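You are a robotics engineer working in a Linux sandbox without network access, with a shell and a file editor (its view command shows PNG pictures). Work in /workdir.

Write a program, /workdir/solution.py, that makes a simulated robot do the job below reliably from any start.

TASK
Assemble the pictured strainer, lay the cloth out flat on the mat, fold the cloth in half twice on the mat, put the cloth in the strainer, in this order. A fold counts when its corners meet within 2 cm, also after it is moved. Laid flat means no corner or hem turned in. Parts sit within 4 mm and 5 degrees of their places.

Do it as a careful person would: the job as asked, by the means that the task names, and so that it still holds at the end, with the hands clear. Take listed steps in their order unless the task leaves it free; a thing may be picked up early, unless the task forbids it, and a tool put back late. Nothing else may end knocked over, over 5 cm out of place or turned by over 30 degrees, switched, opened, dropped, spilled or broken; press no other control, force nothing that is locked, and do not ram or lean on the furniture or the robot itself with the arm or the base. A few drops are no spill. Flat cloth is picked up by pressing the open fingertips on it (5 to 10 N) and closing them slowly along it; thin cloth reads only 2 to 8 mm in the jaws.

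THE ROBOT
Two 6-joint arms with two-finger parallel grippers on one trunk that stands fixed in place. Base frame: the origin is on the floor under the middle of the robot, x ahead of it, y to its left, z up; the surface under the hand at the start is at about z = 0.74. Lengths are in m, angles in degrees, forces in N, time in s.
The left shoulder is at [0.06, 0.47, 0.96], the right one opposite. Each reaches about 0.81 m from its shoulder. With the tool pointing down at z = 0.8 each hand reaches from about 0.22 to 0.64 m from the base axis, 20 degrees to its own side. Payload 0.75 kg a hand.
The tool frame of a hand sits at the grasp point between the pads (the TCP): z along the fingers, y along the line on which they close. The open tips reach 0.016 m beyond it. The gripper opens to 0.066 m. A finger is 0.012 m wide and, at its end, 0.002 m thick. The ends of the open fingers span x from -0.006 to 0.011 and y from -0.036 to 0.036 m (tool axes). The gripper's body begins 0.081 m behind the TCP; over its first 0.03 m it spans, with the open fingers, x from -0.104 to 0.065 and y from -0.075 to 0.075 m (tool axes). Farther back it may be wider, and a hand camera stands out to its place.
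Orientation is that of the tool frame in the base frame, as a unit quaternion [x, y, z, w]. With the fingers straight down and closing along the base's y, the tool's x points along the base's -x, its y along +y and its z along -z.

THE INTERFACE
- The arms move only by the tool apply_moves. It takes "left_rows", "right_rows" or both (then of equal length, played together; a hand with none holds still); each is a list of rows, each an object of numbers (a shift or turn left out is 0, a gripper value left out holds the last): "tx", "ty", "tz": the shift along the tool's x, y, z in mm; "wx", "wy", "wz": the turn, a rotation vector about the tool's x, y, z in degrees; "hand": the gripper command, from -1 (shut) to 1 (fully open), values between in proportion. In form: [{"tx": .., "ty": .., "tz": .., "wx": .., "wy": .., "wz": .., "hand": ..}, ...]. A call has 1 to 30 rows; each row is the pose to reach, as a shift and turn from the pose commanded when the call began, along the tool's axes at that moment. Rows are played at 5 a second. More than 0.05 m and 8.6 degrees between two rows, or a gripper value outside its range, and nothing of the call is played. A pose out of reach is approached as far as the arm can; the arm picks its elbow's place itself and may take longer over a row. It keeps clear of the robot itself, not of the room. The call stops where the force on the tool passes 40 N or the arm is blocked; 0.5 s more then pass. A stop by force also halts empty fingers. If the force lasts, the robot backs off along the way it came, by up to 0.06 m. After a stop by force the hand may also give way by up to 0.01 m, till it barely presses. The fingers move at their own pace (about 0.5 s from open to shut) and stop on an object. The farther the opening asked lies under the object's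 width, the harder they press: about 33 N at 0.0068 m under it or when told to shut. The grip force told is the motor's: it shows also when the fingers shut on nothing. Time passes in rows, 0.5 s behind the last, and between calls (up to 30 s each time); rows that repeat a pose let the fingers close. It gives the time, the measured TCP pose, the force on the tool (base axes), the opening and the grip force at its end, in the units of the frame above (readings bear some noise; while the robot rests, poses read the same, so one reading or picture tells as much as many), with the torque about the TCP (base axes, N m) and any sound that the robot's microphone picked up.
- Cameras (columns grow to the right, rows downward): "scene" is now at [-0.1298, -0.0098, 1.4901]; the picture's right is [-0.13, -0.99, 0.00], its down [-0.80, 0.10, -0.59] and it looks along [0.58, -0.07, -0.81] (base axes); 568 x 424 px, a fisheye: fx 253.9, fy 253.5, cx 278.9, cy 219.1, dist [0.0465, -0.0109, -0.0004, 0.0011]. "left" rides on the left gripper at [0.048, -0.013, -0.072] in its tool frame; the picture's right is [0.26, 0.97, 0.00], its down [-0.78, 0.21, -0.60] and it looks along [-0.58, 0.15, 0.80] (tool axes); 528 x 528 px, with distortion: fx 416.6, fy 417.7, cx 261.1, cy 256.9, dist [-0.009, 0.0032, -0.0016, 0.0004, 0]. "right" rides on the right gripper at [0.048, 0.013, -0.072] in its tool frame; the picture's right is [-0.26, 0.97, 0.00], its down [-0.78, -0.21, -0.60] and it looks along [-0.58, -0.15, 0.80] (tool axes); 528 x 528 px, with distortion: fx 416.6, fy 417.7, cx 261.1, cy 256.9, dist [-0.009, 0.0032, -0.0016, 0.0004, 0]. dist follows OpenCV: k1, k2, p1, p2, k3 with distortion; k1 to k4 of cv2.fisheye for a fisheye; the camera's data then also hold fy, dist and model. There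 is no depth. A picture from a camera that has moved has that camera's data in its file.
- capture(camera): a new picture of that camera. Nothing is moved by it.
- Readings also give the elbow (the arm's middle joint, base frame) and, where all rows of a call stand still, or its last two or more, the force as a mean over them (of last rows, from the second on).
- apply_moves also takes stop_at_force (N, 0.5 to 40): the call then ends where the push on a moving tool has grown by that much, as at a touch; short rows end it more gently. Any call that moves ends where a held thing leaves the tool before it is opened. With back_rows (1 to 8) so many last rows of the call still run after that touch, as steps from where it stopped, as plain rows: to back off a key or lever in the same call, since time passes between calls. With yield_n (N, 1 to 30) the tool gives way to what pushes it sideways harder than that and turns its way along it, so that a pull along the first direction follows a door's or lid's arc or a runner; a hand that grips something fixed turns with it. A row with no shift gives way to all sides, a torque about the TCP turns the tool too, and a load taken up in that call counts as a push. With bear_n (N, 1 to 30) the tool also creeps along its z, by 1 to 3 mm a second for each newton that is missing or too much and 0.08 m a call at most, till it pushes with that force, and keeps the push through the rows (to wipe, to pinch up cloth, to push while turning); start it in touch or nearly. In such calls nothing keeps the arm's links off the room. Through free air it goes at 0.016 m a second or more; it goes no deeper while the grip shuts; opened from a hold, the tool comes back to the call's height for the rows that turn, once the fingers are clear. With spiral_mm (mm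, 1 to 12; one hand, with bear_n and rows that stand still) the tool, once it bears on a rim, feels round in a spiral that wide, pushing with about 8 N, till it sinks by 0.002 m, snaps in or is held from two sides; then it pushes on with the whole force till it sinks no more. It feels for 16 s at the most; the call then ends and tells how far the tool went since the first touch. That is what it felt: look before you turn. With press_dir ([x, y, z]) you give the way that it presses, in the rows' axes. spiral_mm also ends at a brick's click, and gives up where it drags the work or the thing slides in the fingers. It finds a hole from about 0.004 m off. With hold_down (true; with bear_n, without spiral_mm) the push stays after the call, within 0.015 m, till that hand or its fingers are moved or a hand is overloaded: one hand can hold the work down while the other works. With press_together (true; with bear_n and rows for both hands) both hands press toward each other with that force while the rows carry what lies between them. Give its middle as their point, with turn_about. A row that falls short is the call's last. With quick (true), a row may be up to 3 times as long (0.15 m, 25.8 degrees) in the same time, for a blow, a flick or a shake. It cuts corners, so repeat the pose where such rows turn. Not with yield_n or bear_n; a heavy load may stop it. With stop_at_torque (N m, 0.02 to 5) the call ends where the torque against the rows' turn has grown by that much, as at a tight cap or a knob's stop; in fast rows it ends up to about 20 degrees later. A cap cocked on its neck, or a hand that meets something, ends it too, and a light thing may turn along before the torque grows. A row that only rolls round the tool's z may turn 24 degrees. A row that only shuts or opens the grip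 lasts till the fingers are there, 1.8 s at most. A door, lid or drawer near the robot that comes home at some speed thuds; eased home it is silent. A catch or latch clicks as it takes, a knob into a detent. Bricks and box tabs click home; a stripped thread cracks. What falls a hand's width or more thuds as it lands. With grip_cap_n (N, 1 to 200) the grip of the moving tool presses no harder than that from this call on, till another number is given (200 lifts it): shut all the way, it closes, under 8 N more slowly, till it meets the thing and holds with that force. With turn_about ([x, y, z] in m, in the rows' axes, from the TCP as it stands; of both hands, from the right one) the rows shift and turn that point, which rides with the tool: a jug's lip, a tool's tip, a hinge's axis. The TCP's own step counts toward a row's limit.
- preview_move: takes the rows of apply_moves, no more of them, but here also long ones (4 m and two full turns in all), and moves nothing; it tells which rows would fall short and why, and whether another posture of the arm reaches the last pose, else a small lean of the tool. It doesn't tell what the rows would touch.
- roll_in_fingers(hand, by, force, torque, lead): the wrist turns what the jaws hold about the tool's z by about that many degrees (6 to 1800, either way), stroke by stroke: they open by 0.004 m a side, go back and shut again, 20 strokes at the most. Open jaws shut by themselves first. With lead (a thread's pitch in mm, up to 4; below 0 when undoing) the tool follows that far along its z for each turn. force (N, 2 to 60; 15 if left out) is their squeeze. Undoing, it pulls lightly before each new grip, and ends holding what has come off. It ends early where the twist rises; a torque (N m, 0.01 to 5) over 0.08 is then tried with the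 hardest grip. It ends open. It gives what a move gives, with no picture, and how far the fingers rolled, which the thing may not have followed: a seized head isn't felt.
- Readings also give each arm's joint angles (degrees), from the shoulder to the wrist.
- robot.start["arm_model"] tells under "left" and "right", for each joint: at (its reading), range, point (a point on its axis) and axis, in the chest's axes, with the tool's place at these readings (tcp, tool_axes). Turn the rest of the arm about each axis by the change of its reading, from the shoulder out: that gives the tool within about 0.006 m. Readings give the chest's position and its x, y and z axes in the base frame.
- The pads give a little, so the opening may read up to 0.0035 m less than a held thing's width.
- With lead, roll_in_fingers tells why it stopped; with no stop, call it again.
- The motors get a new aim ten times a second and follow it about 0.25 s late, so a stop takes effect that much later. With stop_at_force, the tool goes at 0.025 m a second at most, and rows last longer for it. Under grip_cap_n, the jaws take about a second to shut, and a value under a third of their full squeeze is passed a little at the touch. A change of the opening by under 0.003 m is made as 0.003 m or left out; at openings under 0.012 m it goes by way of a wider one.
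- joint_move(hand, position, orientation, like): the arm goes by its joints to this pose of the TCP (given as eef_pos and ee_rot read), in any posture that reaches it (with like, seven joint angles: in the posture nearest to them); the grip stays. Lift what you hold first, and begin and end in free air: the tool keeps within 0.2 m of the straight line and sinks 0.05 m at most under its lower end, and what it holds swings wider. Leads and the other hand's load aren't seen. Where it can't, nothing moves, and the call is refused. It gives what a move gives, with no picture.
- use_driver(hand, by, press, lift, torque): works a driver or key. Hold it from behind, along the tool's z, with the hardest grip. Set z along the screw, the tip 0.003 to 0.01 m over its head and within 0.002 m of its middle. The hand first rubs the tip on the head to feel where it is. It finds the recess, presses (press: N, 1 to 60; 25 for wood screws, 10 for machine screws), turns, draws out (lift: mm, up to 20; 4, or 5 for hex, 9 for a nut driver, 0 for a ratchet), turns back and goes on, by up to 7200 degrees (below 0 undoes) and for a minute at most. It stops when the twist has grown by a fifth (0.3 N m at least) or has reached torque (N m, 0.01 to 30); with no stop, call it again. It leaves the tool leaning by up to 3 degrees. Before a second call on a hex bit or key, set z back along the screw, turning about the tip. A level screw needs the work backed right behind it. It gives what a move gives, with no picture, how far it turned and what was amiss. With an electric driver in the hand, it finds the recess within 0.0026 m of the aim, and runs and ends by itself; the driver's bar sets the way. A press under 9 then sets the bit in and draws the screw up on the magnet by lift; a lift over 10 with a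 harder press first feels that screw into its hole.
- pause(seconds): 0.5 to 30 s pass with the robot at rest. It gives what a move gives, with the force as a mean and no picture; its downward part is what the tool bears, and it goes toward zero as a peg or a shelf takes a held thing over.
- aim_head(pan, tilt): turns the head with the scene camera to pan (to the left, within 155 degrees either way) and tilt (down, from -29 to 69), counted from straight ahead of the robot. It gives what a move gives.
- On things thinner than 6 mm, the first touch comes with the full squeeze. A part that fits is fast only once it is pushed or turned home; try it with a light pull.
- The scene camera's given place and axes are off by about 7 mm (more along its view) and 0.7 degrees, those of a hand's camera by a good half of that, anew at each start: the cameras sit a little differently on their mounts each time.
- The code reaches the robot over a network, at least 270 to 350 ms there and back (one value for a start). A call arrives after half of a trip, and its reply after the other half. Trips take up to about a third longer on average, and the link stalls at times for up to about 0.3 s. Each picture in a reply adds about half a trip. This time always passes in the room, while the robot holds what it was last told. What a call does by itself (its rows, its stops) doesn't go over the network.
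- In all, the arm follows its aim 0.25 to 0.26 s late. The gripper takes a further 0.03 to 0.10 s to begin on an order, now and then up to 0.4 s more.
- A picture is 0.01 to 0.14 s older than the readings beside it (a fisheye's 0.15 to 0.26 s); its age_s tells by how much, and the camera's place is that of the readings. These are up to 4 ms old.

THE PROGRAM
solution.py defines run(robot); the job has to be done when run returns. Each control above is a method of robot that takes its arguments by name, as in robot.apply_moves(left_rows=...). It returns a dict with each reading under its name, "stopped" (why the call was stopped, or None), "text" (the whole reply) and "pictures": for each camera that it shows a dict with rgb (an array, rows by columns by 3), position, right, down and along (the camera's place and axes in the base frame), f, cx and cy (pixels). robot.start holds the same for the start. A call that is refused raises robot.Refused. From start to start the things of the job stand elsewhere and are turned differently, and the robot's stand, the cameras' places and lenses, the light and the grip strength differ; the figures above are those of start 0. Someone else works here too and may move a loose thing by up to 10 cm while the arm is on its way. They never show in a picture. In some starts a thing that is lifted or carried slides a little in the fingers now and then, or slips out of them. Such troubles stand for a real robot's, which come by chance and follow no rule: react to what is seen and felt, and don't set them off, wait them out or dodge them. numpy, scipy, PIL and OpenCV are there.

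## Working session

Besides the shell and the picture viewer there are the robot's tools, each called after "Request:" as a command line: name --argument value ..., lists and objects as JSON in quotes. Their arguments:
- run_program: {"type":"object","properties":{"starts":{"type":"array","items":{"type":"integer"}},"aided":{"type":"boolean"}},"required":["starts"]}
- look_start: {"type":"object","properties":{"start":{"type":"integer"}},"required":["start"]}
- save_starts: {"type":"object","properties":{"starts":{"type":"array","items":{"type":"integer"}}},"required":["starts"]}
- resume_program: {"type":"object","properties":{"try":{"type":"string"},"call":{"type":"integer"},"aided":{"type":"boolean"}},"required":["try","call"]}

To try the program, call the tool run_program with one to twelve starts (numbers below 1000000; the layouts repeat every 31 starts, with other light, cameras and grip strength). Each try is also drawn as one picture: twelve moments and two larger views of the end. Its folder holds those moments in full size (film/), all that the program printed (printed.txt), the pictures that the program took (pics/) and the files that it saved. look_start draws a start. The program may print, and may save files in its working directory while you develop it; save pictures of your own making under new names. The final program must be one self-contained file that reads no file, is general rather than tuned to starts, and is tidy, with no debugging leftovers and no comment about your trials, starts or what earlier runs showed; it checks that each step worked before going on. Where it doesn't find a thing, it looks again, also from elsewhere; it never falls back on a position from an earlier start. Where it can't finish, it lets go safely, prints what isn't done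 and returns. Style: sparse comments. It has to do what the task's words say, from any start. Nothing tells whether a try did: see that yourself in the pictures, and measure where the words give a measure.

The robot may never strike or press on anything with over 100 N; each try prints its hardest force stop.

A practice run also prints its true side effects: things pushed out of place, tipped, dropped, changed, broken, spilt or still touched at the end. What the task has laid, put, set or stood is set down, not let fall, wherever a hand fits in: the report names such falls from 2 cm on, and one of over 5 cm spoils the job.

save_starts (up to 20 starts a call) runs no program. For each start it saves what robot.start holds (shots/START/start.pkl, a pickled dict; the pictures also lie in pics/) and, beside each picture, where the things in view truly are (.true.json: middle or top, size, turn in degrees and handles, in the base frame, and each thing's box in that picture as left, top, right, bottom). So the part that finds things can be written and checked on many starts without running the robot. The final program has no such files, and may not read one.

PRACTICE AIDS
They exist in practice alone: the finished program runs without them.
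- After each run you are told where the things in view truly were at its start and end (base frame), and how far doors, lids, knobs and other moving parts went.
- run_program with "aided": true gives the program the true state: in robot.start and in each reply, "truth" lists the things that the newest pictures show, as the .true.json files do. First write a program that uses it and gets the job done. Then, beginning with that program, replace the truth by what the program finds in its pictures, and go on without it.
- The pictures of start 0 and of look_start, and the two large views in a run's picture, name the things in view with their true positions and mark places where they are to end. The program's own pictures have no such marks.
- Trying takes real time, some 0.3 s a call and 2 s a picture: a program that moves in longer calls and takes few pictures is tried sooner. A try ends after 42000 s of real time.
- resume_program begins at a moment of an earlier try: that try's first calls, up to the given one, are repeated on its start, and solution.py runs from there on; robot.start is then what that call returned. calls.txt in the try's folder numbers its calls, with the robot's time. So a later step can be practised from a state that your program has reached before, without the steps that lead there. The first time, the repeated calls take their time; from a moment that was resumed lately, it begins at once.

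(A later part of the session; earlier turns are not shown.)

```bash
cd /workdir && cat src/70_cloth.py && cat exp/e5.py && cat src/85_dbg.py
```

```text
# ---------------------------------------------------------------- handling the cloth

PRESS = 6.0
EMPTY = 0.0007
FIRM = 0.0014
LEANS = np.array([np.zeros(3)] + [toward(way) * size for size in range(4, 62, 4) for way in range(0, 360, 30)])
# The open fingertips close along a heading and meet at the spot, while the hand slides that way by so much.
# Slack is how far the heading may be changed; another try is made so much farther along it.
Pinch = collections.namedtuple('Pinch', 'spot closing opening slide scoop slack creep press', defaults=(0, 0, 0, 0, PRESS))


def upright(T):
    """A tool's lean, as a rotation vector in degrees, and its orientation without it."""
    lean = unit(np.cross(T[:3, 2], UP)) * np.degrees(np.arccos(min(1, -T[2, 2])))
    return lean, turn(-np.radians(lean)) @ T[:3, :3]


def pairings(options):
    """Choices of one (cost, poses...) for each arm in which the arms keep apart: their costs and first poses, cheapest first."""
    for choice in sorted(itertools.product(*options.values()), key=lambda c: sum(option[0] for option in c)):
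        poses = {arm: option[1] for arm, option in zip(options, choice)}
        if len(choice) == 1 or (all(hand_gap(A, B) > 0.011 for A, B in zip(choice[0][1:], choice[1][1:]))
                                and arm_gap({arm: arm.reach(T, margin=-3) for arm, T in poses.items()}) > 0.008):
            yield sum(option[0] for option in choice), poses


def together(options):
    return next(pairings(options), (np.inf, None))


class Handling:
    """Looking at, pinching, carrying and releasing cloth with one hand or both."""

    def __init__(self, rig, mat, sieve):
        self.rig, self.mat, self.sieve = rig, mat, sieve
        self.middle = mat[:3, 3]
        dish = sieve @ inverse(SIEVE_SEAT)
        self.obstacles = [(DISH, dish), (SIEVE, sieve)] + [(RAIL, dish @ seat) for seat in RAIL_SEATS]

    def ground(self, p):
        if square_distance(self.sieve, p) < 0.101:
            return self.sieve[2, 3] + MESH_HEIGHT
        return MAT_TOP if square_distance(self.mat, p) < MAT_HALF else TABLE

    def crowding(self, T):
        """A cost for a hand close to the strainer, the table or what stands behind the mat; infinite if too close."""
        body = apply(T, HAND.points)
        low = body[body[:, 2] < 0.85]
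        room = body[body[:, 0] > 0.22, 2].min(initial=1) - MAT_TOP + 0.005
        if len(low):
            room = min([room] + [shape.distance(S, low) for shape, S in self.obstacles])
        behind = body[body[:, 1] < self.middle[1] + 0.3] - self.middle
        beyond = (behind[:, 0] - MAT_HALF - 0.15 * behind[:, 2]).max(initial=0)
        return np.inf if room < 0.003 else 100 * (max(0, 0.012 - room) + beyond)

    # ------------------------------------------------------------ looking

    def viewpoints(self, arm, centre, radius, shares=(1, 0.6, 0.2)):
        """Costs and poses from which the hand camera sees a circle on the table, steeply and whole."""
        marks = centre + np.array([toward(way) * radius * size for way in range(0, 360, 30) for size in (0.6, 1)])
        found = []
        for share, lean, row in itertools.product(shares, range(-18, 31, 6), (-0.2, -0.1, 0)):
            T = arm.viewpoint(centre, tool_down(arm.bearing(centre) * share + 70 * min(share, 0), lean), 0.12 + 1.7 * radius, row)
            if T[2, 3] > SAFE_HEIGHT + 0.05 and arm.reach(T, margin=4) is not None:
                own = apply(inverse(T @ arm.mount), marks)
                seen = View.sample(~arm.fingers, own[:, :2] / own[:, 2:] * arm.lens[0] + arm.lens[1])
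                found.append((lean / 20 + 10 * (1 - seen.mean()) + self.crowding(T), T))
        return sorted(found, key=lambda option: option[0])[:20]

    def look(self, centre, radius=0.19):
        """Two pictures of the cloth's place: one from each free hand, or both from the hand that gets there."""
        centre = at(centre, self.ground(centre))
        options = {arm: self.viewpoints(arm, centre, radius) for arm in self.rig.arms if arm not in self.rig.holding}
        options = {arm: found for arm, found in options.items() if found}
        if len(options) == 2 and abs(centre[1]) < 0.2 and together(options)[1]:
            self.rig.go(together(options)[1])
            return Sight([self.rig.look(arm) for arm in options], centre)
        views = []
        for arm in sorted(options, key=lambda arm: options[arm][0][0] - arm.side * centre[1] * 10)[:1]:
            for found in (options[arm], [] if self.rig.holding else self.viewpoints(arm, centre, radius, (-arm.side, arm.side * 0.01 - 0.8))):
                for _, T in found[:1]:
                    self.rig.go({arm: T})
                    views.append(self.rig.look(arm))
        if not views:
            raise Failed('no hand camera gets to see the cloth')
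        return Sight(views, centre)

    def find(self, guess=None, radius=0.19):
        """A sight of the whole cloth."""
        def places():
            if guess is not None:
                yield guess
            self.rig.park()
            yield from cloth_places(self.rig.look())
            yield from (self.middle + [dx, dy, 0] for dx, dy in ((0.08, 0.33), (0, 0), (-0.05, -0.325), (0, 0.55)))

        for place in places():
            with contextlib.suppress(Failed):
                sight = self.look(place, radius)
                if sight.found and not sight.whole:
                    sight = self.look(sight.middle, 0.22)
                if sight.found:
                    return sight
        raise Failed('the cloth was not found')

    # ------------------------------------------------------------ planning

    def grips(self, arm, pinch, flip):
        """Costs and tool poses for the pinch, with the hand camera on one side of the closing line."""
        found = []
        for swerve, lean in itertools.product(np.arange(-pinch.slack, pinch.slack + 1, 15), range(-44, 45, 4)):
            closing = pinch.closing + swerve
            R = turn(np.cross(toward(closing), UP) * np.radians(pinch.scoop)) @ tool_down(closing + flip, lean)
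            height = self.ground(pinch.spot) + 0.006 * abs(R[2, 0]) + pinch.opening / 2 * abs(R[2, 1])
            end = pose(at(pinch.spot, height) - R[:, 2] * TIP, R)
            T = shifted(end, -toward(closing) * pinch.slide)
            if all(arm.reach(S, margin=2) is not None for S in (T, backed(T, 0.05), end)):
                cost = abs(swerve) / 15 + abs(lean) / 20 + abs(wrap(closing + flip - arm.bearing(pinch.spot))) / 120 + self.crowding(T)
                found += [(cost, T, end)] * bool(cost < np.inf and self.crowding(end) < np.inf)
        return found

    def holds(self, arm, point, before, swing, lean):
        """Costs and poses with the fingertips at point that follow the pose before, turned by swing and leaned as wanted."""
        leaned, R = upright(before)
        roll = arm.reach(before, margin=-3)[5]
        twists = (0, 9, -9) if abs(roll) > 2.6 else (0,)
        costs = norm(LEANS - lean) / 10 + (norm(LEANS - leaned) / 12) ** 2
        for i, twist in itertools.product(np.argsort(costs), twists):
            S = turn(np.radians(LEANS[i])) @ spin(swing + twist) @ R
            T = pose(point - S[:, 2] * TIP, S)
            joints = arm.reach(T, margin=2)
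            if joints is not None and abs(joints[5] - roll) < 2.8 and self.crowding(T) < 2:
                yield costs[i] + abs(twist) / 10, T, nudged(before, difference(T, before) / 2)

    def plan(self, poses, routes, turns=None, lean=0):
        """Cost and poses that take the fingertips through the routes, turning them about the vertical by so many degrees."""
        begin = {arm: arm.reach(T, margin=-3) for arm, T in poses.items()}
        if any(q is None for q in begin.values()):
            return np.inf, None
        total, legs = 0, []
        for i in range(len(next(iter(routes.values())))):
            for count in (1, 20, 90):
                cost, leg = together({arm: list(itertools.islice(self.holds(
                    arm, np.array(routes[arm][i], float), T, np.diff(turns[arm], prepend=0)[i] if turns else 0, lean), count))
                    for arm, T in poses.items()})
                if leg:
                    break
            else:
                return np.inf, None
            total, poses, legs = total + cost, leg, legs + [leg]
        try:
            self.rig.lines({arm: [leg[arm] for leg in legs] for arm in poses}, 0.03, begin)
        except Failed:
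            return np.inf, None
        return total / len(legs), legs

    def choose(self, pinches, routes=None, turns=None):
        """The cost and the poses of the best way to make the pinches and then follow the routes."""
        options = {(arm, flip): self.grips(arm, pinch, flip) for arm, pinch in pinches.items() for flip in (90, -90)}
        best = np.inf, None
        for flips in itertools.product((90, -90), repeat=len(pinches)):
            for cost, poses in itertools.islice(pairings({arm: options[arm, flip] for arm, flip in zip(pinches, flips)}), 0, 12, 4):
                if cost < best[0] and self.way_up(poses):
                    cost += self.plan(poses, routes, turns)[0] if routes else 0
                    best = min(best, (cost, poses), key=lambda b: b[0])
                    if cost < np.inf:
                        break
        return best

    # ------------------------------------------------------------ touching

    def way_up(self, poses, sweep=np.zeros(3)):
        """Routes that take the hands from these poses, after a level sweep, up to a safe height."""
        routes = {}
        for arm, T in poses.items():
            p, back = tips(T) + sweep, at(-T[:3, 2], 0)
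            routes[arm] = [p, p + back * 0.02 + UP * 0.035, at(p + back * 0.06, max(SAFE_HEIGHT, p[2] + 0.06))][0 if sweep.any() else 1:]
        legs = self.plan(poses, routes)[1]
        return legs and {arm: [leg[arm] for leg in legs] for arm in poses}

    def pinch(self, pinches, poses, least=FIRM, tries=3):
        """Come down on the cloth and pinch it; a hand that gets too little tries again, wider. True if every hand holds some."""
        rig, arms = self.rig, list(poses)
        if len(arms) + len(rig.holding) == 1:
            rig.park(rig.other(arms[0]))
        above = self.way_up(poses)
        rig.go({arm: above[arm][-1] for arm in arms}, {arm: pinches[arm].opening for arm in arms})
        rig.follow({arm: [above[arm][0], backed(T, 0.016)] for arm, T in poses.items()}, 0.025)
        rig.holding += arms
        for left in reversed(range(tries)):
            if rig.stopped or not self.gather(pinches, poses):
                return False
            arms = [arm for arm in arms if arm.width < least]
            if not arms or not left:
                break
            pinches = {arm: pinches[arm]._replace(spot=pinches[arm].spot + toward(pinches[arm].closing) * pinches[arm].creep,
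                                                  opening=min(pinches[arm].opening + 0.012, FULL_OPEN)) for arm in arms}
            poses = {arm: shifted(poses[arm], toward(pinches[arm].closing) * pinches[arm].creep) for arm in arms}
            rig.follow({arm: [shifted(arm.tool(arm.goal), UP * 0.004)] for arm in arms}, widths=dict.fromkeys(arms, 0.02))
            rig.follow({arm: [backed(T, 0.016)] for arm, T in poses.items()}, 0.008, widths={arm: pinches[arm].opening for arm in arms})
        return self.has_cloth()

    def gather(self, pinches, poses):
        """Press the open fingertips down and close them slowly."""
        rig, arms = self.rig, list(poses)
        rig.settle(arms, 0.002, 1, 2)
        if not rig.follow({arm: [shifted(T, -UP * 0.001)] for arm, T in poses.items()}, 0.006):
            return False
        rig.play({arm: [arm.goal] * 2 for arm in arms}, None, {arm: np.outer([0.5, 1], -pinches[arm].press * UP) for arm in arms})
        dbg('pressed', [(arm.name, mm(difference(arm.tool(), T)), last_force(arm), np.round(T[:3, 0], 1), int(norm(upright(T)[0]))) for arm, T in poses.items()])  # DBG
        shares = np.linspace(0, 1, 6)[1:]
        routes = {arm: [shifted(T, at(pinches[arm].spot - tips(T), -pinches[arm].opening / 2 * abs(T[2, 1])) * s) for s in shares]
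                  for arm, T in poses.items()}
        done = rig.play(rig.lines(routes, 0.05), {arm: pinches[arm].opening * (1 - shares) for arm in arms},
                        {arm: -pinches[arm].press * UP for arm in arms})
        dbg('pinched', [(arm.name, arm.width, mm(difference(arm.tool(), routes[arm][-1]))[:3]) for arm in arms], [round(pinches[arm].opening * 1000) for arm in arms])  # DBG
        return done

    def has_cloth(self):
        return not self.rig.stopped and all(arm.width > EMPTY for arm in self.rig.holding)

    def held_at(self):
        return {arm: tips(arm.tool(arm.goal)) for arm in self.rig.holding}

    def carry(self, routes, turns=None, step=0.025, lean=0):
        """Take the fingertips through the routes. True if the cloth is still held at the end."""
        legs = self.plan({arm: arm.tool(arm.goal) for arm in routes}, routes, turns, lean)[1]
        if legs is None:
            raise Failed('the hands do not reach the cloth\'s place')
        self.rig.follow({arm: [leg[arm] for leg in legs] for arm in routes}, step)
        return self.has_cloth()

    def release(self, way=np.zeros(3), opening=0.03, sweep=0.0, lift=0.0):
        """Open while the hands move along way, which unrolls the pinched hem, and rise."""
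        rig = self.rig
        arms, rig.holding = rig.holding, []
        shares = np.linspace(0, 1, 4)[1:]
        poses = {arm: arm.tool(arm.goal) for arm in arms}
        legs = self.plan(poses, {arm: [tips(T) + way * opening / 2 + UP * lift] for arm, T in poses.items()})[1] or [poses]
        routes = {arm: [nudged(T, difference(legs[0][arm], T) * s) for s in shares] for arm, T in poses.items()}
        paths = rig.lines(routes, 0.05)
        rig.play(paths, {arm: np.linspace(0, opening, len(path) + 1)[1:] for arm, path in paths.items()})
        dbg_cloth('opened', self, DBG.get('pairs'))  # DBG
        poses = {arm: arm.tool(arm.goal) for arm in arms}
        rig.follow(self.way_up(poses, way * sweep) or self.way_up(poses) or {arm: [shifted(T, UP * 0.1)] for arm, T in poses.items()}, 0.018)

    def put_down(self):
        """Lower whatever the hands still hold, and let go."""
        points = self.held_at()
        with contextlib.suppress(Failed):
            if max(p[2] for p in points.values()) > MAT_TOP + 0.03:
                low = {arm: np.clip(at(p, 0), self.middle + [-0.12, -0.12, 0.02], self.middle + [0.1, 0.35, 0.02]) for arm, p in points.items()}
                self.carry({arm: [at(low[arm], p[2]), low[arm]] for arm, p in points.items()})
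        self.release()


def cloth_trials(robot, rig, mat, sieve, s, limit=1250):
    work = Laundry(rig, mat, sieve)
    sight = None
    DBG.update(limit=limit, hems=s)

    def attempt(step, *a):
        try:
            done = step(sight, *a)
        except Failed as e:
            dbg('TROUBLE', e); done = False
        if rig.holding:
            work.put_down()
        return done

    def report(tag, done, radius, centre=None):
        sight = work.find(work.folded if centre is None else centre, radius if done else 0.19)
        q, sides, stray = sight.rectangle()
        dbg_cloth(tag, work, DBG['pairs'] or []); dbg('shape', done, sight.area, np.round(sides * 1000), stray)
        return sight

    for t in range(6):
        k = s + 5 * t
        VARIANT.update(way=(180, 180, 0)[k % 3], opening=(0.04, 0.05)[k // 3 % 2], release=(0, 2, 0, 1, 3)[k % 5],
                       two=(0, 1, 0, 2)[k % 4], two_opening=(0.05, 0.066, 0.04)[k // 4 % 3], two_press=(10, 6, 15, 10, 4)[k % 5], two_release=(0, 2, 1)[k // 2 % 3])
        sight = work.spread(sight)
        dbg_cloth('FLAT', work); dbg('VARIANT', s, t, VARIANT)
        done = attempt(work.fold_once)
        sight = report('FOLD1', done, 0.17)
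        if done and sight.area < 0.62:
            done = attempt(work.fold_again)
            sight = report('FOLD2', done, 0.14)
            for n in range(3):
                if not done or sight.area > 0.38:
                    break
                real = n == 2 or (n == 1 and sight.area > 0.32)
                if real and DBG['t'] < limit - 250:
                    break
                style = (3, 0, 1, 4, 2)[(k + 2 * n) % 5]
                done = attempt(work.stow, style, sieve[:3, 3] + UP * MESH_HEIGHT if real else work.folded)
                if real:
                    sight = work.look(sieve[:3, 3], 0.13)
                    dbg_cloth('STOWED', work, []); dbg('shape', done, sight.area)
                    rig.park()
                    return
                sight = report('MOVED', done, 0.14)


def run(robot):
    rig = Rig(robot)
    mat = calibrate(rig)
    note('cal', mat=mat, cams={a.name: (a.balance, a.fingers) for a in rig.arms} | {'scene': (rig.scene_balance, None)}, true_mat=np.array(truth('mat')[0]['top']))
    try:
        DBG['limit'] = 800
        sieve = assemble(rig, mat)
        note('state', sieve=sieve, mat=mat, scene=(rig.scene_error, rig.scene_balance), arms={a.name: dict(a.__dict__) for a in rig.arms})
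        cloth_trials(robot, rig, mat, sieve, which(robot))
    except Overtime:
        dbg('OVERTIME')
    except Exception as e:
        dbg('FAILED', e, traceback.format_exc()); print('FAILED', e)

# ---- debugging (development builds only)
import pickle, time, os, traceback
DBG = dict(hems=0, limit=1e9, calls=[], notes=[], t=0.0, truth={}, n=0, pics=0, file=None, draw=os.environ.get('DRAW'))
np.set_printoptions(suppress=True, precision=4, linewidth=200)


def dbg(*a):
    if DBG['file'] is None:
        DBG['file'] = open(os.environ.get('DBGLOG', 'dbg.txt'), 'w')
    print(f"[{DBG['n']} {DBG['t']:.0f}s p{DBG['pics']}]", *[np.round(x, 4) if isinstance(x, (float, np.ndarray)) else x for x in a], file=DBG['file'], flush=True)


def note(tag, **k):
    DBG['notes'].append((tag, DBG['n'], k))


def dbg_view(view):
    view.index = DBG['pics']
    note('view', index=view.index, T=view.T, arm=view.arm.name if view.arm else None, cloth=DBG['truth'].get('cloth'))


def dbg_play(rig, paths, forces, last):
    if rig.stopped:
        dbg('STOPPED', rig.stopped)
    for arm in paths:
        if last:
            note('play', arm=arm.name, goal=arm.goal, q=arm.q, aim=arm.aim, way=arm.way, bias=arm.bias, n=len(paths[arm]), force=(forces or {}).get(arm), T=arm.tool(), G=arm.tool(arm.goal), width=arm.width)


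def dbg_fit(pairs, T, seen, agree):
    if DBG['draw']:
        ims = {}
        for (shape, view), e in zip(pairs, seen):
            k = 3 if view.fisheye else 1.5
            if view not in ims:
                ims[view] = cv2.resize(np.ascontiguousarray(view.raw[..., ::-1]), None, fx=k, fy=k, interpolation=cv2.INTER_CUBIC)
            for pts, col in ((shape.outline(view, T)[1], (255, 0, 0)), (e[1], (0, 0, 255))):
                for u in pts:
                    cv2.circle(ims[view], tuple(int(x) for x in np.clip(((u + .5) * k - .5) * 8, -9999, 99999)), 9, col, -1, cv2.LINE_AA, 3)
        DBG['fits'] = DBG.get('fits', 0) + 1
        for view, im in ims.items():
            cv2.putText(im, f'{agree:.2f}', (5, 40), 0, 0.8, (0, 255, 255), 2)
            cv2.imwrite(f"{DBG['draw']}/fit_{DBG['fits']:03d}_{view.index:03d}.png", im)


def mm(d):
    return np.round(np.asarray(d) * ([1000] * 3 + [57.3] * 3)[:np.shape(d)[-1]], 1)


def dbg_image(name, im):
    if DBG['draw']:
        cv2.imwrite(f"{DBG['draw']}/{name}_{DBG['pics']:03d}.png", im)


def truth(name):
    return DBG['truth'].get(name)


class Recorder:
    def __init__(s, robot):
        s.robot, s.start, s.Refused = robot, robot.start, robot.Refused
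        s.keep(robot.start)

    def keep(s, r):
        DBG['t'] = r.get('time_s', DBG['t'])
        names = {t['name'] for t in r.get('truth') or []}
        for n in names:
            DBG['truth'][n] = [t for t in r['truth'] if t['name'] == n]

    def __getattr__(s, name):
        def call(**k):
            try:
                r = getattr(s.robot, name)(**k)
            except s.Refused as e:
                DBG['calls'].append((name, k, str(e))); dbg('REFUSED', name, e)
                raise
            DBG['n'] += 1; DBG["pics"] += len(r.get("pictures", {})); s.keep(r)
            DBG['calls'].append((name, k, {a: (b if a != 'pictures' else {c: {x: y for x, y in p.items() if x != 'rgb'} for c, p in b.items()}) for a, b in r.items()}))
            if 'sound' in r['text'] or 'heard' in r['text']:
                dbg('SOUND', [l for l in r['text'].split('\n') if 'sound' in l or 'heard' in l])
            return r
        return call


def recorded(fn):
    def run(robot):
        t0 = time.process_time()
        try:
            fn(Recorder(robot))
        except BaseException:
            dbg(traceback.format_exc())
            raise
        finally:
            dbg('cpu', time.process_time() - t0)
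            if not os.environ.get('DBGLOG'):
                pickle.dump((robot.start, DBG['calls'], DBG['notes']), open('log.pkl', 'wb'))
    return run



def last_force(arm):
    return [c for c in DBG['calls'] if not isinstance(c[2], str)][-1][2].get(arm.name + '_ft_force')


def dbg_sight(s):
    note('sight', views=[v.index for v in s.views], centre=s.plan.points[s.plan.shape[0] // 2, s.plan.shape[1] // 2], cloth=DBG['truth'].get('cloth'))
    if DBG['draw']:
        ims = []
        for v in s.views:
            rgb, seen = s.plan.map(v, v.rgb)
            im = np.ascontiguousarray(np.uint8(np.clip(rgb * seen[..., None], 0, 255))[..., ::-1])
            c = np.round(s.plan.cell(s.outline)).astype(int)
            im[c[:, 0], c[:, 1]] = (255, 0, 0)
            ims.append(im[::-1, ::-1])
        cv2.imwrite(f"{DBG['draw']}/sight_{DBG['pics']:03d}.png", np.hstack(ims))


SIGS = {0: (.275, .09, 1.066), 1: (.363, .208, 1.044), 2: (.418, .251, .985), 3: (.281, .069, 1.068), 4: (.328, .13, .984), 5: (.343, .087, 1.006), 6: (.333, .12, 1.039), 7: (.328, .132, 1.026), 8: (.275, .091, 1.062), 9: (.324, .144, 1.061), 10: (.336, .111, 1.033), 11: (.355, .221, 1.027), 12: (.374, .239, .985), 13: (.322, .146, 1.0), 14: (.321, .15, 1.04), 15: (.261, .126, 1.073)}


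def which(robot):
    return min(SIGS, key=lambda s: norm(np.array(SIGS[s]) - robot.start['left_eef_pos']))


def true_corners(mat):
    c = np.array(truth('cloth')[0]['own_corners'])
    return apply(mat, c - truth('mat')[0]['top'])


def show(tag, mat):
    c = true_corners(mat)
    dbg(tag, 'open', truth('cloth')[0]['lies_open'], 'top', truth('cloth')[0]['top_z'], np.round((c - [0, mat[1, 3], MAT_TOP]) * 1000).astype(int).tolist(),
        'sides', np.round(norm(c - np.roll(c, -1, 0)) * 1000).astype(int))
    return c


def restore(robot):
    import zlib, base64
    states = pickle.loads(zlib.decompress(base64.b64decode(STATES)))
    st = states[min(states, key=lambda k: abs(k - robot.start['time_s']))]
    rig = Rig.__new__(Rig)
    rig.robot, rig.stopped, rig.holding = robot, None, []
    rig.left, rig.right = rig.arms = Arm.__new__(Arm), Arm.__new__(Arm)
    rig.scene_error, rig.scene_balance = st['scene']
    for arm, name in zip(rig.arms, ('left', 'right')):
        arm.lens = (np.array([417., 417.]), np.array([261., 257.]))
        arm.__dict__.update(st['arms'][name])
    rig.rest(0.5)
    for arm in rig.arms:
        arm.goal, arm.lost = arm.q, True
    DBG['truth'] = {**st['truth'], **DBG['truth']}
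    dbg('restored', st['start'])
    note('cal', mat=st['mat'], cams={a.name: (a.balance, a.fingers) for a in rig.arms} | {'scene': (rig.scene_balance, None)}, true_mat=np.array(truth('mat')[0]['top']))
    return rig, st['mat'], st['sieve']



def dbg_cloth(tag, work, pairs=None):
    if not truth('cloth'):
        return
    c = true_corners(work.mat)
    DBG['corners'] = c
    if pairs is None:
        return show(tag, work.mat)
    dbg(tag, 'open', truth('cloth')[0]['lies_open'], 'gaps', [(mm(c[a] - c[b]).round().astype(int).tolist(), int(round((c[a, 2] - MAT_TOP) * 1000))) for a, b in pairs],
        'most', int(1000 * norm(c[:, None] - c[None]).max()), mm(c - [0, work.mat[1, 3], MAT_TOP]).round().astype(int).tolist())


def dbg_ids(work, p, count=1):
    return np.argsort(norm(true_corners(work.mat)[:, :2] - p[:2]))[:count].tolist() if truth('cloth') else [0] * count


def dbg_off(work, p):
    return int(1000 * norm(true_corners(work.mat)[:, :2] - p[:2]).min()) if truth('cloth') else -1


def dbg_widths(work):
    return [round(arm.width * 1000, 1) for arm in work.rig.arms]


class Overtime(Exception):
    pass


def dbg_time():
    if DBG['t'] > DBG['limit']:
        raise Overtime


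def dbg_pairs(work, crease, closing):
    """Each corner on one side of the crease with the corner nearest to its mirror image."""
    if not truth('cloth'):
        return []
    c, n = true_corners(work.mat), toward(closing)
    side = (c - crease) @ n
    order = np.argsort(side)
    mirror = c - 2 * side[:, None] * n
    a, b = order[:2]; p, q = order[2:]
    return [(a, p), (b, q)] if norm(mirror[a] - c[p]) + norm(mirror[b] - c[q]) < norm(mirror[a] - c[q]) + norm(mirror[b] - c[p]) else [(a, q), (b, p)]
```

```bash
cd /workdir && cat src/60_cloth_vision.py && cat src/20_arm.py
```

```text
# ---------------------------------------------------------------- seeing the cloth

SIDE = 0.27
Corner = collections.namedtuple('Corner', 'place inward angle doubt index')


def stripes(view):
    return ramp(view.red, 0.2, 0.5) * ramp(view.blue, -0.36, -0.26) * ~view.dark


def linen(view):
    """How much each pixel looks like the cloth. Paper is told from it by being a little bluer."""
    pale = ramp(view.blue, -0.34, -0.25) * ramp(view.red, -0.07, -0.01) * ramp(view.blue, 0.03, -0.02) * ~view.dark
    plain = (pale > 0.9) & (view.red < 0.1)
    striped = plain & (blur(stripes(view), 3) > 0.02)
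    if striped.sum() < 30:
        return pale
    paper = plain & (blur((view.blue - np.median(view.blue[striped]) - 0.036) * plain, 2.5) > 0)
    paper = cv2.morphologyEx(np.uint8(paper), cv2.MORPH_OPEN, disc(2))
    count, labels, stats, _ = cv2.connectedComponentsWithStats(paper)
    sheets = np.isin(labels, np.flatnonzero(stats[:, cv2.CC_STAT_AREA] > 500)) & (paper > 0)
    return pale * (1 - cv2.dilate(np.uint8(sheets), disc(3)))


def cloth_places(view):
    """Where the scene camera shows bright, faintly striped patches on the table, the likeliest first."""
    plan = Plan([0.51, 0, TABLE + 0.015], 0.28, 0.67, 0.003)
    pale, red, light, seen = plan.map(view, linen(view), view.red, view.light)
    patch = cv2.morphologyEx(np.uint8((pale > 0.5) & (light > np.median(light[seen]) + 0.1)), cv2.MORPH_OPEN, disc(3))
    count, labels, _, middles = cv2.connectedComponentsWithStats(patch)
    lines = ramp(red - cv2.morphologyEx(red, cv2.MORPH_OPEN, disc(3)), 0.03, 0.1) * cv2.erode(patch, disc(2))
    weights = np.bincount(labels.ravel(), lines.ravel(), count)
    return [plan.place(middles[i, ::-1]) for i in np.argsort(-weights)[:2] if weights[i] > 3]


def line_through(points):
    """A point on the line that fits the points, and its direction."""
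    line = cv2.fitLine(np.float32(points[:, :2] * 1000), cv2.DIST_HUBER, 2, 0.01, 0.001).ravel().astype(float)
    return at(line[2:] / 1000, points[0, 2]), at(line[:2], 0)


def crossing(a, b):
    return a[0] + a[1] * np.linalg.lstsq(np.c_[a[1], -b[1]], b[0] - a[0], rcond=None)[0][0]


class Sight:
    """The cloth's footprint as the views show it."""

    def __init__(self, views, centre, half=0.3, step=0.001):
        self.views = views
        for view in views:
            hands = cv2.morphologyEx(np.uint8(view.dark), cv2.MORPH_OPEN, disc(6))
            view.hidden = view.hidden | (cv2.dilate(hands, disc(8)) > 0)
        self.plan = plan = Plan(centre + UP * 0.001, half, half, step)
        mask = (blur(hull(plan, views, linen), 1) > 0.5).astype(np.uint8)
        mask = cv2.morphologyEx(cv2.morphologyEx(mask, cv2.MORPH_OPEN, disc(0.002 / step)), cv2.MORPH_CLOSE, disc(0.003 / step))
        self.maps = [plan.map(view, stripes(view), view.light) for view in views]
        red, seen = np.max([(red * seen, seen) for red, _, seen in self.maps], 0)
        count, labels = cv2.connectedComponents(mask)
        weights = np.bincount(labels.ravel(), red.ravel() * mask.ravel(), count)
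        mask = np.uint8((labels == np.argmax(weights)) & (mask > 0))
        contours = cv2.findContours(mask, cv2.RETR_EXTERNAL, cv2.CHAIN_APPROX_NONE)[0]
        self.mask = cv2.drawContours(mask, contours, -1, 1, -1) > 0
        self.outline = plan.place(contours[0][:, 0, ::-1]) if contours else np.zeros((0, 3))
        self.points = plan.points[self.mask]
        self.area = self.mask.sum() * (step / SIDE) ** 2
        self.found = self.area > 0.06 and weights.max() * step ** 2 > 5e-5
        self.middle = (self.points.min(0) + self.points.max(0)) / 2 if self.found else centre
        self.whole = self.found and plan.read(cv2.erode(np.uint8(seen), disc(3), borderValue=0), self.outline).mean() > 0.995
        dbg_sight(self)  # DBG

    def inward(self, p, radius=0.03):
        near = self.points[norm(self.points[:, :2] - p[:2]) < radius]
        return unit(at(near.mean(0) - p, 0))

    def gap(self, p):
        return norm(self.outline[:, :2] - p[:2]).min()

    def walk(self, start, steps):
        return self.outline[(start + np.asarray(steps)) % len(self.outline)]

    def shading(self, p):
        """How unevenly the cloth round p is lit: little where it lies flat."""
        near = (norm(self.plan.points[..., :2] - p[:2]) < 0.022) & (cv2.erode(np.uint8(self.mask), disc(1)) > 0)
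        samples = [light[near & seen & (red < 0.05)] for red, light, seen in self.maps]
        return np.mean([sample.std() for sample in samples if len(sample) > 40] or [0.1])

    def corners(self):
        """The convex corners of the outline, those most like a corner of flat cloth first."""
        out, reach = self.outline, 22
        back, ahead = unit(np.roll(out, reach, 0) - out), unit(np.roll(out, -reach, 0) - out)
        sharpness = np.where(self.plan.read(self.mask, out + unit(back + ahead) * 0.006) > 0.5, (back * ahead).sum(1), -1)
        found = []
        for i in np.flatnonzero((sharpness >= maximum_filter1d(sharpness, 2 * reach, mode='wrap')) & (sharpness > -0.7)):
            legs = [self.walk(i, way * np.arange(6, 34)) for way in (1, -1)]
            lines = [line_through(leg) for leg in legs]
            ways = [way * np.sign(way @ (leg[-1] - leg[0])) for (_, way), leg in zip(lines, legs)]
            rough = sum(np.abs(np.cross(leg - p, way)[:, 2]).mean() for (p, way), leg in zip(lines, legs))
            angle, place = np.degrees(np.arccos(np.clip(ways[0] @ ways[1], -1, 1))), crossing(*lines)
            blunt = min(self.gap(place), 0.015)
            doubt = abs(angle - 90) / 20 + blunt / 0.004 + rough / 0.002 + min(self.shading(out[i]), 0.1) / 0.025
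            found.append(Corner(place if blunt < 0.005 else out[i], unit(ways[0] + ways[1]), angle, doubt, i))
        return sorted(found, key=lambda corner: corner.doubt)

    def hems(self):
        """Pairs of corners joined by a straight edge as long as the cloth's side, the likeliest first."""
        found = []
        for a, b in itertools.permutations(self.corners, 2):
            edge = self.walk(a.index, np.arange((b.index - a.index) % len(self.outline) + 1))
            length, along = norm(b.place - a.place), unit(b.place - a.place)
            bow = np.abs(np.cross(edge - a.place, along)[:, 2]).max()
            if abs(length - SIDE) < 0.03 and bow < 0.025:
                found.append((abs(length - SIDE) / 0.006 + bow / 0.005 + (a.doubt + b.doubt) / 2, a, b))
        return sorted(found, key=lambda hem: hem[0])

    def quad(self):
        """The crossings of four straight lines along the outline: near left, near right, far right and far left."""
        box = np.array([at(p, self.plan.z) for p in cv2.boxPoints(cv2.minAreaRect(np.float32(self.outline[:, :2])))])
        for band in (0.03, 0.012, 0.008):
            lines = []
            for a, b in zip(box, np.roll(box, -1, 0)):
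                along, across = ((self.outline - a) @ np.c_[unit(b - a), np.cross(unit(b - a), UP)]).T
                near = self.outline[(np.abs(across) < band) & (np.abs(along - norm(b - a) / 2) < 0.42 * norm(b - a))]
                lines.append(line_through(np.r_[near, [a, b]]))
            box = np.array([crossing(lines[i - 1], lines[i]) for i in range(4)])
        return np.array(sorted(box, key=lambda p: (heading(p - box.mean(0)) - 90) % 360))

    def rectangle(self):
        """The quad's corners as the outline has them, its side lengths, and how far the outline strays from it."""
        quad = self.quad()
        ends = list(zip(quad, np.roll(quad, -1, 0)))
        marks = np.concatenate([np.linspace(a, b, 60) for a, b in ends])
        distances = norm(marks[:, None, :2] - self.outline[None, :, :2])
        stray = max(distances.min(0).max(), distances.min(1).max())
        places = [corner.place for corner in self.corners]
        corners = np.array([min(places + [p], key=lambda q: norm(q - p) or 0.012) for p in quad])
        return corners, np.array([norm(b - a) for a, b in ends]), stray

# ---------------------------------------------------------------- arms

JOINTS = [0, 1, 3, 4, 5, 6]
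FULL_OPEN = 0.066
TIP = 0.016
TRUNK_FRONT, TRUNK_TOP = 0.18, 1.09
# The soft joints: spring rates, sag per N m of gravity torque and half the friction band.
STIFFNESS = np.array([43.0, 265.0, 227.0, 10.4, 37.0, 10.4])
SAG = np.radians([0.0, 0.19, 0.22, 1.6, 0.6, 0.0])
BAND = np.radians([0.22, 0.58, 0.35, 0.08, 0.05, 0.2])
# Spread of the unknown errors: the arm's base pose, the joints' zeros and the camera's mount.
ERROR_SPREAD = np.r_[[0.005] * 3, [0.01] * 3, [0.015] * 3, [0.05] * 3, [0.003] * 3, [0.005] * 3]
SAFE_HEIGHT = 0.87
FOREARM_RADIUS = 0.03
HAND = Shape([[(-8, -22, -30), (8, 22, 0)], [(-18, -46, -81), (18, 46, -30)], [(-35, -76, -102), (35, 76, -76)],
              [(-122, -25, -150), (0, 25, -100)], [(30, -27, -100), (65, 27, -66)], [(-35, -35, -230), (35, 35, -100)]],
             None, spacing=15)


def tips(T):
    return apply(T, [0, 0, TIP])


def hand_gap(A, B):
    return min(HAND.distance(A, apply(B, HAND.points)), HAND.distance(B, apply(A, HAND.points)))


def arm_gap(joints):
    """The least distance between the two arms' hands and forearms at these joint angles."""
    hands = [arm.tool(q) for arm, q in joints.items()]
    forearms = [np.linspace(*arm.chain(q)[1][[2, 4]], 20) for arm, q in joints.items()]
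    return min(hand_gap(*hands), *(HAND.distance(T, line) - FOREARM_RADIUS for T, line in zip(hands, forearms[::-1])))


class Arm:
    """Kinematics, calibration and command state of one arm. Joint angles are as the motors read them."""

    def __init__(self, name, start):
        model = start['arm_model'][name]
        chest = np.array(start['chest position'])
        self.name = name
        self.side = 1 if name == 'left' else -1
        self.home = np.radians(model['at'])[JOINTS]
        self.limits = np.radians(model['range'])[JOINTS]
        self.points = np.array(model['point'])[JOINTS] + chest
        self.axes = unit(np.array(model['axis'])[JOINTS])
        self.tcp = pose(np.array(model['tcp']) + chest, orthonormal(np.array(model['tool_axes']).T))
        self.shoulder = self.points[1]
        camera = View(start['pictures'][name], 1)
        self.given_mount, self.lens = inverse(self.tcp) @ camera.given, (camera.f, camera.c)
        self.set_errors(np.zeros(18))
        self.q = self.goal = self.aim = self.home.copy()
        self.lost = True
        self.way = np.zeros(6)
        self.bias = np.zeros(6)
        self.width = start[name + '_width']
        self.balance = np.ones(3)
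        self.fingers = None

    def set_errors(self, errors):
        self.base = nudged(pose(self.shoulder), errors[:6]) @ pose(-self.shoulder)
        self.zeros = errors[6:12]
        self.mount = nudged(self.given_mount, errors[12:])

    def chain(self, q):
        R, t = np.eye(3), np.zeros(3)
        points, axes = np.empty((6, 3)), np.empty((6, 3))
        for i in range(6):
            points[i], axes[i] = R @ self.points[i] + t, R @ self.axes[i]
            Q = turn(axes[i] * (q[i] - self.home[i]))
            R, t = Q @ R, Q @ (t - points[i]) + points[i]
        return pose(t, R) @ self.tcp, points, axes

    def jacobian(self, q):
        T, points, axes = self.chain(q)
        return T, np.r_[np.cross(axes, T[:3, 3] - points).T, axes.T]

    def solve(self, target, q):
        """Joint angles that put the nominal chain at the target, or None."""
        for _ in range(30):
            T, J = self.jacobian(q)
            error = difference(target, T)
            if np.abs(error).max() < 2e-5:
                return q
            step = np.linalg.solve(J.T @ J + 1e-6 * np.eye(6), J.T @ error)
            q = q + step * min(1, 0.6 / np.abs(step).max())
        return None

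    def tool(self, q=None):
        """Where the tool truly is."""
        return self.base @ self.chain((self.q if q is None else q) + self.zeros)[0]

    def reach(self, T, near=None, margin=3.0):
        """Joint angles for a true tool pose, with the elbow up and clear of limits and singularities, or None."""
        target = inverse(self.base) @ T
        wrist = apply(target, [0, 0, -norm(self.points[4] - self.tcp[:3, 3])])
        if wrist[0] < TRUNK_FRONT and abs(wrist[1]) < 0.25 and wrist[2] < TRUNK_TOP:
            return None
        wrist = wrist - self.shoulder
        if norm(wrist) > norm(self.points[2] - self.shoulder) + norm(self.points[4] - self.points[2]):
            return None
        if near is None:
            q = np.radians([heading(wrist) * self.axes[0, 2], 20, 95, 0, 50, 0])
            seed, _, axes = self.chain(q)
            q[5] = difference(target, seed)[3:] @ axes[5]
        else:
            q = near + self.zeros
        q = self.solve(target, q)
        if q is None:
            return None
        q = wrap(q, 2 * np.pi) - self.zeros
        low = np.maximum(self.limits[:, 0], np.radians([-180, -180, 22, -110, 8, -180]))
        high = np.minimum(self.limits[:, 1], np.radians([180, 180, 165, 110, 180, 180]))
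        return q if np.all((q > low + np.radians(margin)) & (q < high - np.radians(margin))) else None

    def command(self, q, force):
        """The joint command that brings the arm to q against gravity and friction, and pushes with force."""
        T, points, axes = self.chain(q)
        masses = [((points[1] + points[2]) / 2, 0.8, 1), ((points[2] + points[4]) / 2, 0.7, 2),
                  (points[4] + 0.09 * T[:3, 2], 0.6, 5)]
        gravity = sum((np.cross(p - points, -9.8 * m * UP) * axes).sum(1) * (np.arange(6) <= last)
                      for p, m, last in masses)
        torque = np.cross(axes, T[:3, 3] - points) @ force
        return q - SAG * gravity + BAND * self.way + self.bias + torque / STIFFNESS

    def read(self, reply):
        q = np.radians(reply[self.name + '_joint angles'])[JOINTS]
        T, J = self.jacobian(q)
        error = np.array(reply[self.name + '_eef_pos']) - T[:3, 3]
        self.q = q + J[:3].T @ np.linalg.solve(J[:3] @ J[:3].T + 0.01 * np.eye(3), error)
        self.width = reply[self.name + '_width']
        self.grip_force = reply[self.name + '_grasp_force']

    def bearing(self, p):
        return heading(np.asarray(p)[:2] - self.shoulder[:2])

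    def drawn_in(self, T, distance):
        return shifted(T, -toward(self.bearing(T[:3, 3])) * distance)

    def leaned_out(self, R, p, degrees):
        return turn(np.cross(toward(self.bearing(p)), UP) * np.radians(degrees)) @ R

    def viewpoint(self, target, R, distance, pixel_row=-0.2):
        """The tool pose from which the hand camera sees the target, a little off the fingers' side of the picture."""
        ray = R @ self.mount[:3, :3] @ unit([0, pixel_row, 1])
        return pose(target - ray * distance - R @ self.mount[:3, 3], R)


class Rig:
    """The robot: both arms, in true poses, and the cameras."""

    def __init__(self, robot):
        self.robot = robot
        self.left, self.right = self.arms = Arm('left', robot.start), Arm('right', robot.start)
        self.scene_error = np.zeros(6)
        self.scene_balance = np.ones(3)
        self.stopped = None
        self.holding = []

    def other(self, arm):
        return self.right if arm is self.left else self.left

    def take(self, reply):
        for arm in self.arms:
            arm.read(reply)
        self.stopped = reply['stopped'] or next((line for line in reply['text'].splitlines() if 'out of reach' in line), None)

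    def look(self, arm=None):
        """A picture of the arm's hand camera, or of the scene camera."""
        name = arm.name if arm else 'scene'
        picture = self.robot.capture(camera=name)['pictures'][name]
        if arm is None:
            view = View(picture, self.scene_balance)
            view.T = nudged(view.given, self.scene_error)
        else:
            view = View(picture, arm.balance, arm.fingers)
            q = arm.solve(view.given @ inverse(arm.given_mount), arm.q)
            view.q = arm.q = arm.q if q is None else q
            view.T = arm.tool() @ arm.mount
        view.arm = arm
        dbg_view(view)  # DBG
        return view

    def rise(self, arm, height, width=None):
        """Straight up, drawing in toward the shoulder if the arm would not reach."""
        T = arm.tool(arm.goal)
        for inward in np.arange(0, 0.2, 0.01):
            goal = arm.drawn_in(shifted(T, UP * height), inward)
            if arm.reach(goal, arm.goal) is not None:
                return self.move(arm, goal, step=0.025, width=width)

    def look_at(self, arm, target, yaw, lean, distance, pixel_row=-0.1):
        """A picture of the target from the reachable pose nearest to the wanted one."""
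        for extra in (0, 4, 8, 12, 16, 20, 24, 28, 32, 36, 40, 45, 50, -8, -16, -24):
            R = arm.leaned_out(tool_down(yaw, lean), target, extra)
            T = arm.viewpoint(target, R, distance + 0.002 * max(extra, 0), pixel_row)
            if T[2, 3] > SAFE_HEIGHT and arm.reach(T, margin=4) is not None and self.way({arm: T}):
                self.go({arm: T})
                return [self.look(arm)]
        return []

    def rest(self, seconds):
        self.take(self.robot.pause(seconds=seconds))

    def sync(self, arm, q):
        """Go to q by a joint move, after which the commanded pose is known."""
        arm.way, arm.bias = np.sign(q - arm.q), np.zeros(6)
        aim = arm.command(q, np.zeros(3))
        T = arm.chain(aim)[0]
        with contextlib.suppress(self.robot.Refused):
            self.take(self.robot.joint_move(hand=arm.name, position=T[:3, 3].tolist(),
                                            orientation=Rotation.from_matrix(T[:3, :3]).as_quat().tolist(),
                                            like=np.insert(np.degrees(aim), 2, 0.0).tolist()))
            arm.goal, arm.aim, arm.lost = q, aim, False

    def play(self, paths, widths=None, forces=None, **options):
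        """Follow joint paths of equal length. Widths and forces may be given per arm, as one value or one per row."""
        count = len(next(iter(paths.values())))
        aims, grips = {}, {}
        for arm, path in paths.items():
            push = np.broadcast_to((forces or {}).get(arm, np.zeros(3)), (count, 3))
            aims[arm] = [arm.aim]
            for before, q, force in zip([arm.goal] + list(path), path, push):
                arm.way = np.where(np.abs(q - before) > np.radians(0.03), np.sign(q - before), arm.way)
                aims[arm].append(arm.command(q, force))
            if (widths or {}).get(arm) is not None:
                grips[arm] = np.broadcast_to(widths[arm], count)
            arm.goal = path[-1]
        rows = []
        for i in range(count):
            steps = [difference(arm.chain(a[i + 1])[0], arm.chain(a[i])[0]) for arm, a in aims.items()]
            parts = int(max(max(norm(s[:3]) / 0.048, np.degrees(norm(s[3:])) / 8.3) for s in steps)) + 1
            rows += [(i, {arm: a[i] + (a[i + 1] - a[i]) * k / parts for arm, a in aims.items()})
                     for k in range(1, parts + 1)]
        for first in range(0, len(rows), 30):
            batch = rows[first:first + 30]
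            call = {arm.name + '_rows': [self.row(arm, row[arm], grips[arm][i] if arm in grips else None)
                                         for i, row in batch] for arm in paths}
            self.take(self.robot.apply_moves(**call, **options))
            for arm in paths:
                arm.aim = batch[-1][1][arm]
            dbg_play(self, paths, forces, first + 30 >= len(rows))  # DBG
            if self.stopped:
                for arm in paths:
                    arm.goal, arm.lost, arm.bias = arm.q, True, np.zeros(6)
                    arm.aim = arm.command(arm.q, np.zeros(3))
                return False
        return True

    @staticmethod
    def row(arm, aim, width):
        step = inverse(arm.chain(arm.aim)[0]) @ arm.chain(aim)[0]
        values = np.r_[step[:3, 3] * 1000, np.degrees(rotvec(step[:3, :3]))]
        row = dict(zip(('tx', 'ty', 'tz', 'wx', 'wy', 'wz'), values.tolist()))
        if width is not None:
            row['hand'] = float(np.clip(2 * width / FULL_OPEN - 1, -1, 1))
        return row

    @staticmethod
    def lines(routes, step, begin=None):
        """Joint paths along straight lines through each arm's poses, all arms passing them together."""
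        paths = {arm: [begin[arm] if begin else arm.goal] for arm in routes}
        for leg in zip(*routes.values()):
            starts = [arm.tool(paths[arm][-1]) for arm in routes]
            moves = [difference(T, S) for T, S in zip(leg, starts)]
            count = int(max(max(norm(m[:3]) / step, np.degrees(norm(m[3:])) / 7) for m in moves)) + 1
            for arm, S, m in zip(routes, starts, moves):
                for k in range(1, count + 1):
                    T = nudged(S, m * k / count)
                    ways = (arm.reach(arm.drawn_in(T, inward), paths[arm][-1], margin=0) for inward in np.arange(0, 0.08, 0.003))
                    q = next((q for q in ways if q is not None), None)
                    if q is None or np.abs(q - paths[arm][-1]).max() > 1:
                        raise Failed(f'the {arm.name} arm does not reach its way')
                    paths[arm].append(q)
        return {arm: path[1:] for arm, path in paths.items()}

    def follow(self, routes, step=0.035, **options):
        for arm, route in routes.items():
            arm.bias = arm.bias * np.exp(-norm(route[-1][:3, 3] - arm.tool(arm.goal)[:3, 3]) / 0.1)
        return self.play(self.lines(routes, step), **options)

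    def move(self, arm, *poses, step=0.035, width=None, force=np.zeros(3), **options):
        return self.follow({arm: poses}, step, widths={arm: width}, forces={arm: force}, **options)

    def travel(self, goals, widths=None):
        """Free moves by the joints, for hands that are above the things on the table."""
        paths = {}
        for arm, T in goals.items():
            q = arm.reach(T, margin=0)
            if q is None:
                raise Failed(f'the {arm.name} arm does not reach its goal')
            if arm.lost:
                self.sync(arm, arm.q)
            paths[arm], arm.bias = q, np.zeros(6)
        count = 1
        for arm, q in paths.items():
            marks = [arm.tool(arm.goal + (q - arm.goal) * t) for t in np.linspace(0, 1, 9)]
            moves = np.array([difference(b, a) for a, b in zip(marks, marks[1:])])
            count = max(count, int(8 * max(norm(moves[:, :3]).max() / 0.044, np.degrees(norm(moves[:, 3:]).max()) / 7.8)) + 1)
        return self.play({arm: np.linspace(arm.goal, q, count + 1)[1:] for arm, q in paths.items()},
                         widths if isinstance(widths, dict) else dict.fromkeys(paths, widths))

    def way(self, goals):
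        """Stages of free moves to the goals in which the arms keep apart, or None."""
        def apart(stages):
            joints = [{arm: arm.goal for arm in self.arms}]
            for stage in stages:
                joints.append(joints[-1] | {arm: arm.reach(T, margin=0) for arm, T in stage.items()})
            return all(q is not None for qs in joints for q in qs.values()) and all(
                arm_gap({arm: a[arm] + (b[arm] - a[arm]) * t for arm in a}) > least
                for a, b in zip(joints, joints[1:]) for t in np.linspace(0.1, 1, 12))

        least = min(0.008, arm_gap({arm: arm.goal for arm in self.arms}))
        free = [arm for arm in self.arms if arm not in self.holding]
        back = {arm: shifted(arm.tool(arm.goal), [0, 0.09 * arm.side, 0.01]) for arm in free}
        short = {arm: shifted(T, [0, 0.09 * arm.side, 0.01]) for arm, T in goals.items()}
        parked = {arm: self.parked(arm) for arm in free}
        ways = [[goals], [short, goals], [back, goals], [back, short, goals], [parked, goals], [back, parked, goals],
                [parked, short, goals]]
        return next(filter(apart, ways), None)

    def go(self, goals, widths=FULL_OPEN):
        """Free moves at a safe height; a free arm makes room."""
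        for _ in range(3):
            for arm in self.arms:
                if arm not in self.holding and tips(arm.tool())[2] < SAFE_HEIGHT - 0.025:
                    self.rise(arm, SAFE_HEIGHT - tips(arm.tool(arm.goal))[2])
            way = self.way(goals)
            dbg('NO WAY') if not way else None  # DBG
            if way and all(self.travel(stage, widths) for stage in way):
                return
            for arm in set(self.arms) - set(self.holding):
                with contextlib.suppress(Failed):
                    self.move(arm, shifted(arm.tool(arm.goal), [0, 0.05 * arm.side, 0]))
        raise Failed('the hands are in each other\'s way')

    def settle(self, arms, tolerance=0.001, turn_tolerance=0.5, tries=4):
        """Correct what sag and friction have left between the arms and their goals."""
        for _ in range(tries):
            off = [arm for arm in arms if not self.arrived(arm, tolerance, turn_tolerance)]
            if not off:
                return True
            for arm in off:
                error = arm.goal - arm.q
                error[np.abs(error) < np.radians([0.05, 0.05, 0.05, 0.12, 0.08, 0.25])] = 0
                arm.way = np.where(error * arm.way > 0, arm.way, np.where(error == 0, arm.way, np.sign(error) * 0.9))
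                arm.bias = arm.bias + 0.7 * np.clip(error, -0.04, 0.04)
            self.play({arm: [arm.goal] for arm in off})
        return all(self.arrived(arm, tolerance, turn_tolerance) for arm in arms)

    @staticmethod
    def arrived(arm, tolerance, turn_tolerance):
        error = difference(arm.tool(arm.goal), arm.tool())
        return norm(error[:3]) < tolerance and np.degrees(norm(error[3:])) < turn_tolerance

    def grip(self, arms, width, force=np.zeros(3), **options):
        return self.play({arm: [arm.goal] for arm in arms}, {arm: width for arm in arms},
                         {arm: force for arm in arms}, **options)

    @staticmethod
    def parked(arm):
        return pose([0.34, 0.56 * arm.side, 0.98], tool_down(0))

    def park(self, *arms):
        away = [arm for arm in arms or self.arms if norm(difference(arm.tool(), self.parked(arm))) > 0.05 or arm.width < 0.06]
        if away:
            self.go({arm: self.parked(arm) for arm in away})
```

```bash
cd /workdir && ls runs/ | tail -20; ls runs/019_start8; tail -12 runs/019_start8/dbg.txt; tail -5 runs/019_start8/calls.txt; cat runs/019_start8/printed.txt | tail
```

```text
018_start2
018_start3
018_start4
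018_start5
018_start6
018_start7
018_start8
018_start9
019_start0
019_start1
019_start10
019_start11
019_start2
019_start3
019_start4
019_start5
019_start6
019_start7
019_start8
019_start9
calls.txt
dbg.txt
film
film.png
pics
printed.txt
solution.py
[676 1136s p122] pressed [('left', array([ 1.2, -1.8,  1.2, -0.5, -0.4,  0.1]), [1.1, -0.5, 7.9], array([-1. , -0.1, -0.1]), 7), ('right', array([-0.6, -0.4,  0.7, -0.1,  0.4, -0.2]), [-1.1, -3.6, 8.7], array([-1. , -0.1,  0. ]), 0)]
[677 1143s p122] pinched [('left', 0.007, array([ 0.4, -1.1,  1.7])), ('right', 0.0014, array([-1.5, -0.8,  0.8]))] [32, 32]
[678 1145s p122] STOPPED stopped in row 2 (left hand): the held thing left the tool; the commanded pose is now the measured one
[678 1145s p122] STEP hem False [0.0, 1.4]
[680 1148s p122] opened open 0.79 top 0.771 [[525, 139, 1], [329, 112, 14], [313, -101, 1], [495, -104, 1]] sides [198 214 182 245]
[688 1158s p124] STATE open 0.79 top 0.769 [[525, 139, 1], [330, 113, 10], [313, -101, 1], [495, -104, 1]] sides [197 215 182 245]
[688 1158s p124] HEM 1 0
[688 1158s p124] hem 7.5476 6.1395 [3, 28] [array([0.5292, 0.0917]), array([ 0.5203, -0.1654])]
[695 1174s p124] pressed [('left', array([ 1.4, -0. ,  0.8, -0.2, -0.3, -0.1]), [2.5, -2.5, 9.7], array([ 0. ,  1. , -0.1]), 4), ('right', array([ 0.8, -0.1,  0.6,  0.5,  0.1, -0.4]), [1.8, 1.1, 10.8], array([0., 1., 0.]), 0)]
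[696 1178s p124] pinched [('left', 0.0027, array([1.2, 2.6, 2.5])), ('right', 0.0089, array([-1.6, -0.3,  0.9]))] [40, 40]
[699 1193s p124] curtain open 0.1 top 1.032 [[581, 137, 273], [598, 140, 33], [588, -118, 19], [577, -126, 267]] sides [241 259 248 263]
[699 1193s p124] [2.4, 8.9]
696 1177.5 s apply_moves
697 1178.8 s apply_moves
698 1182.3 s apply_moves
699 1193.3 s pause
700 1202.2 s apply_moves
```

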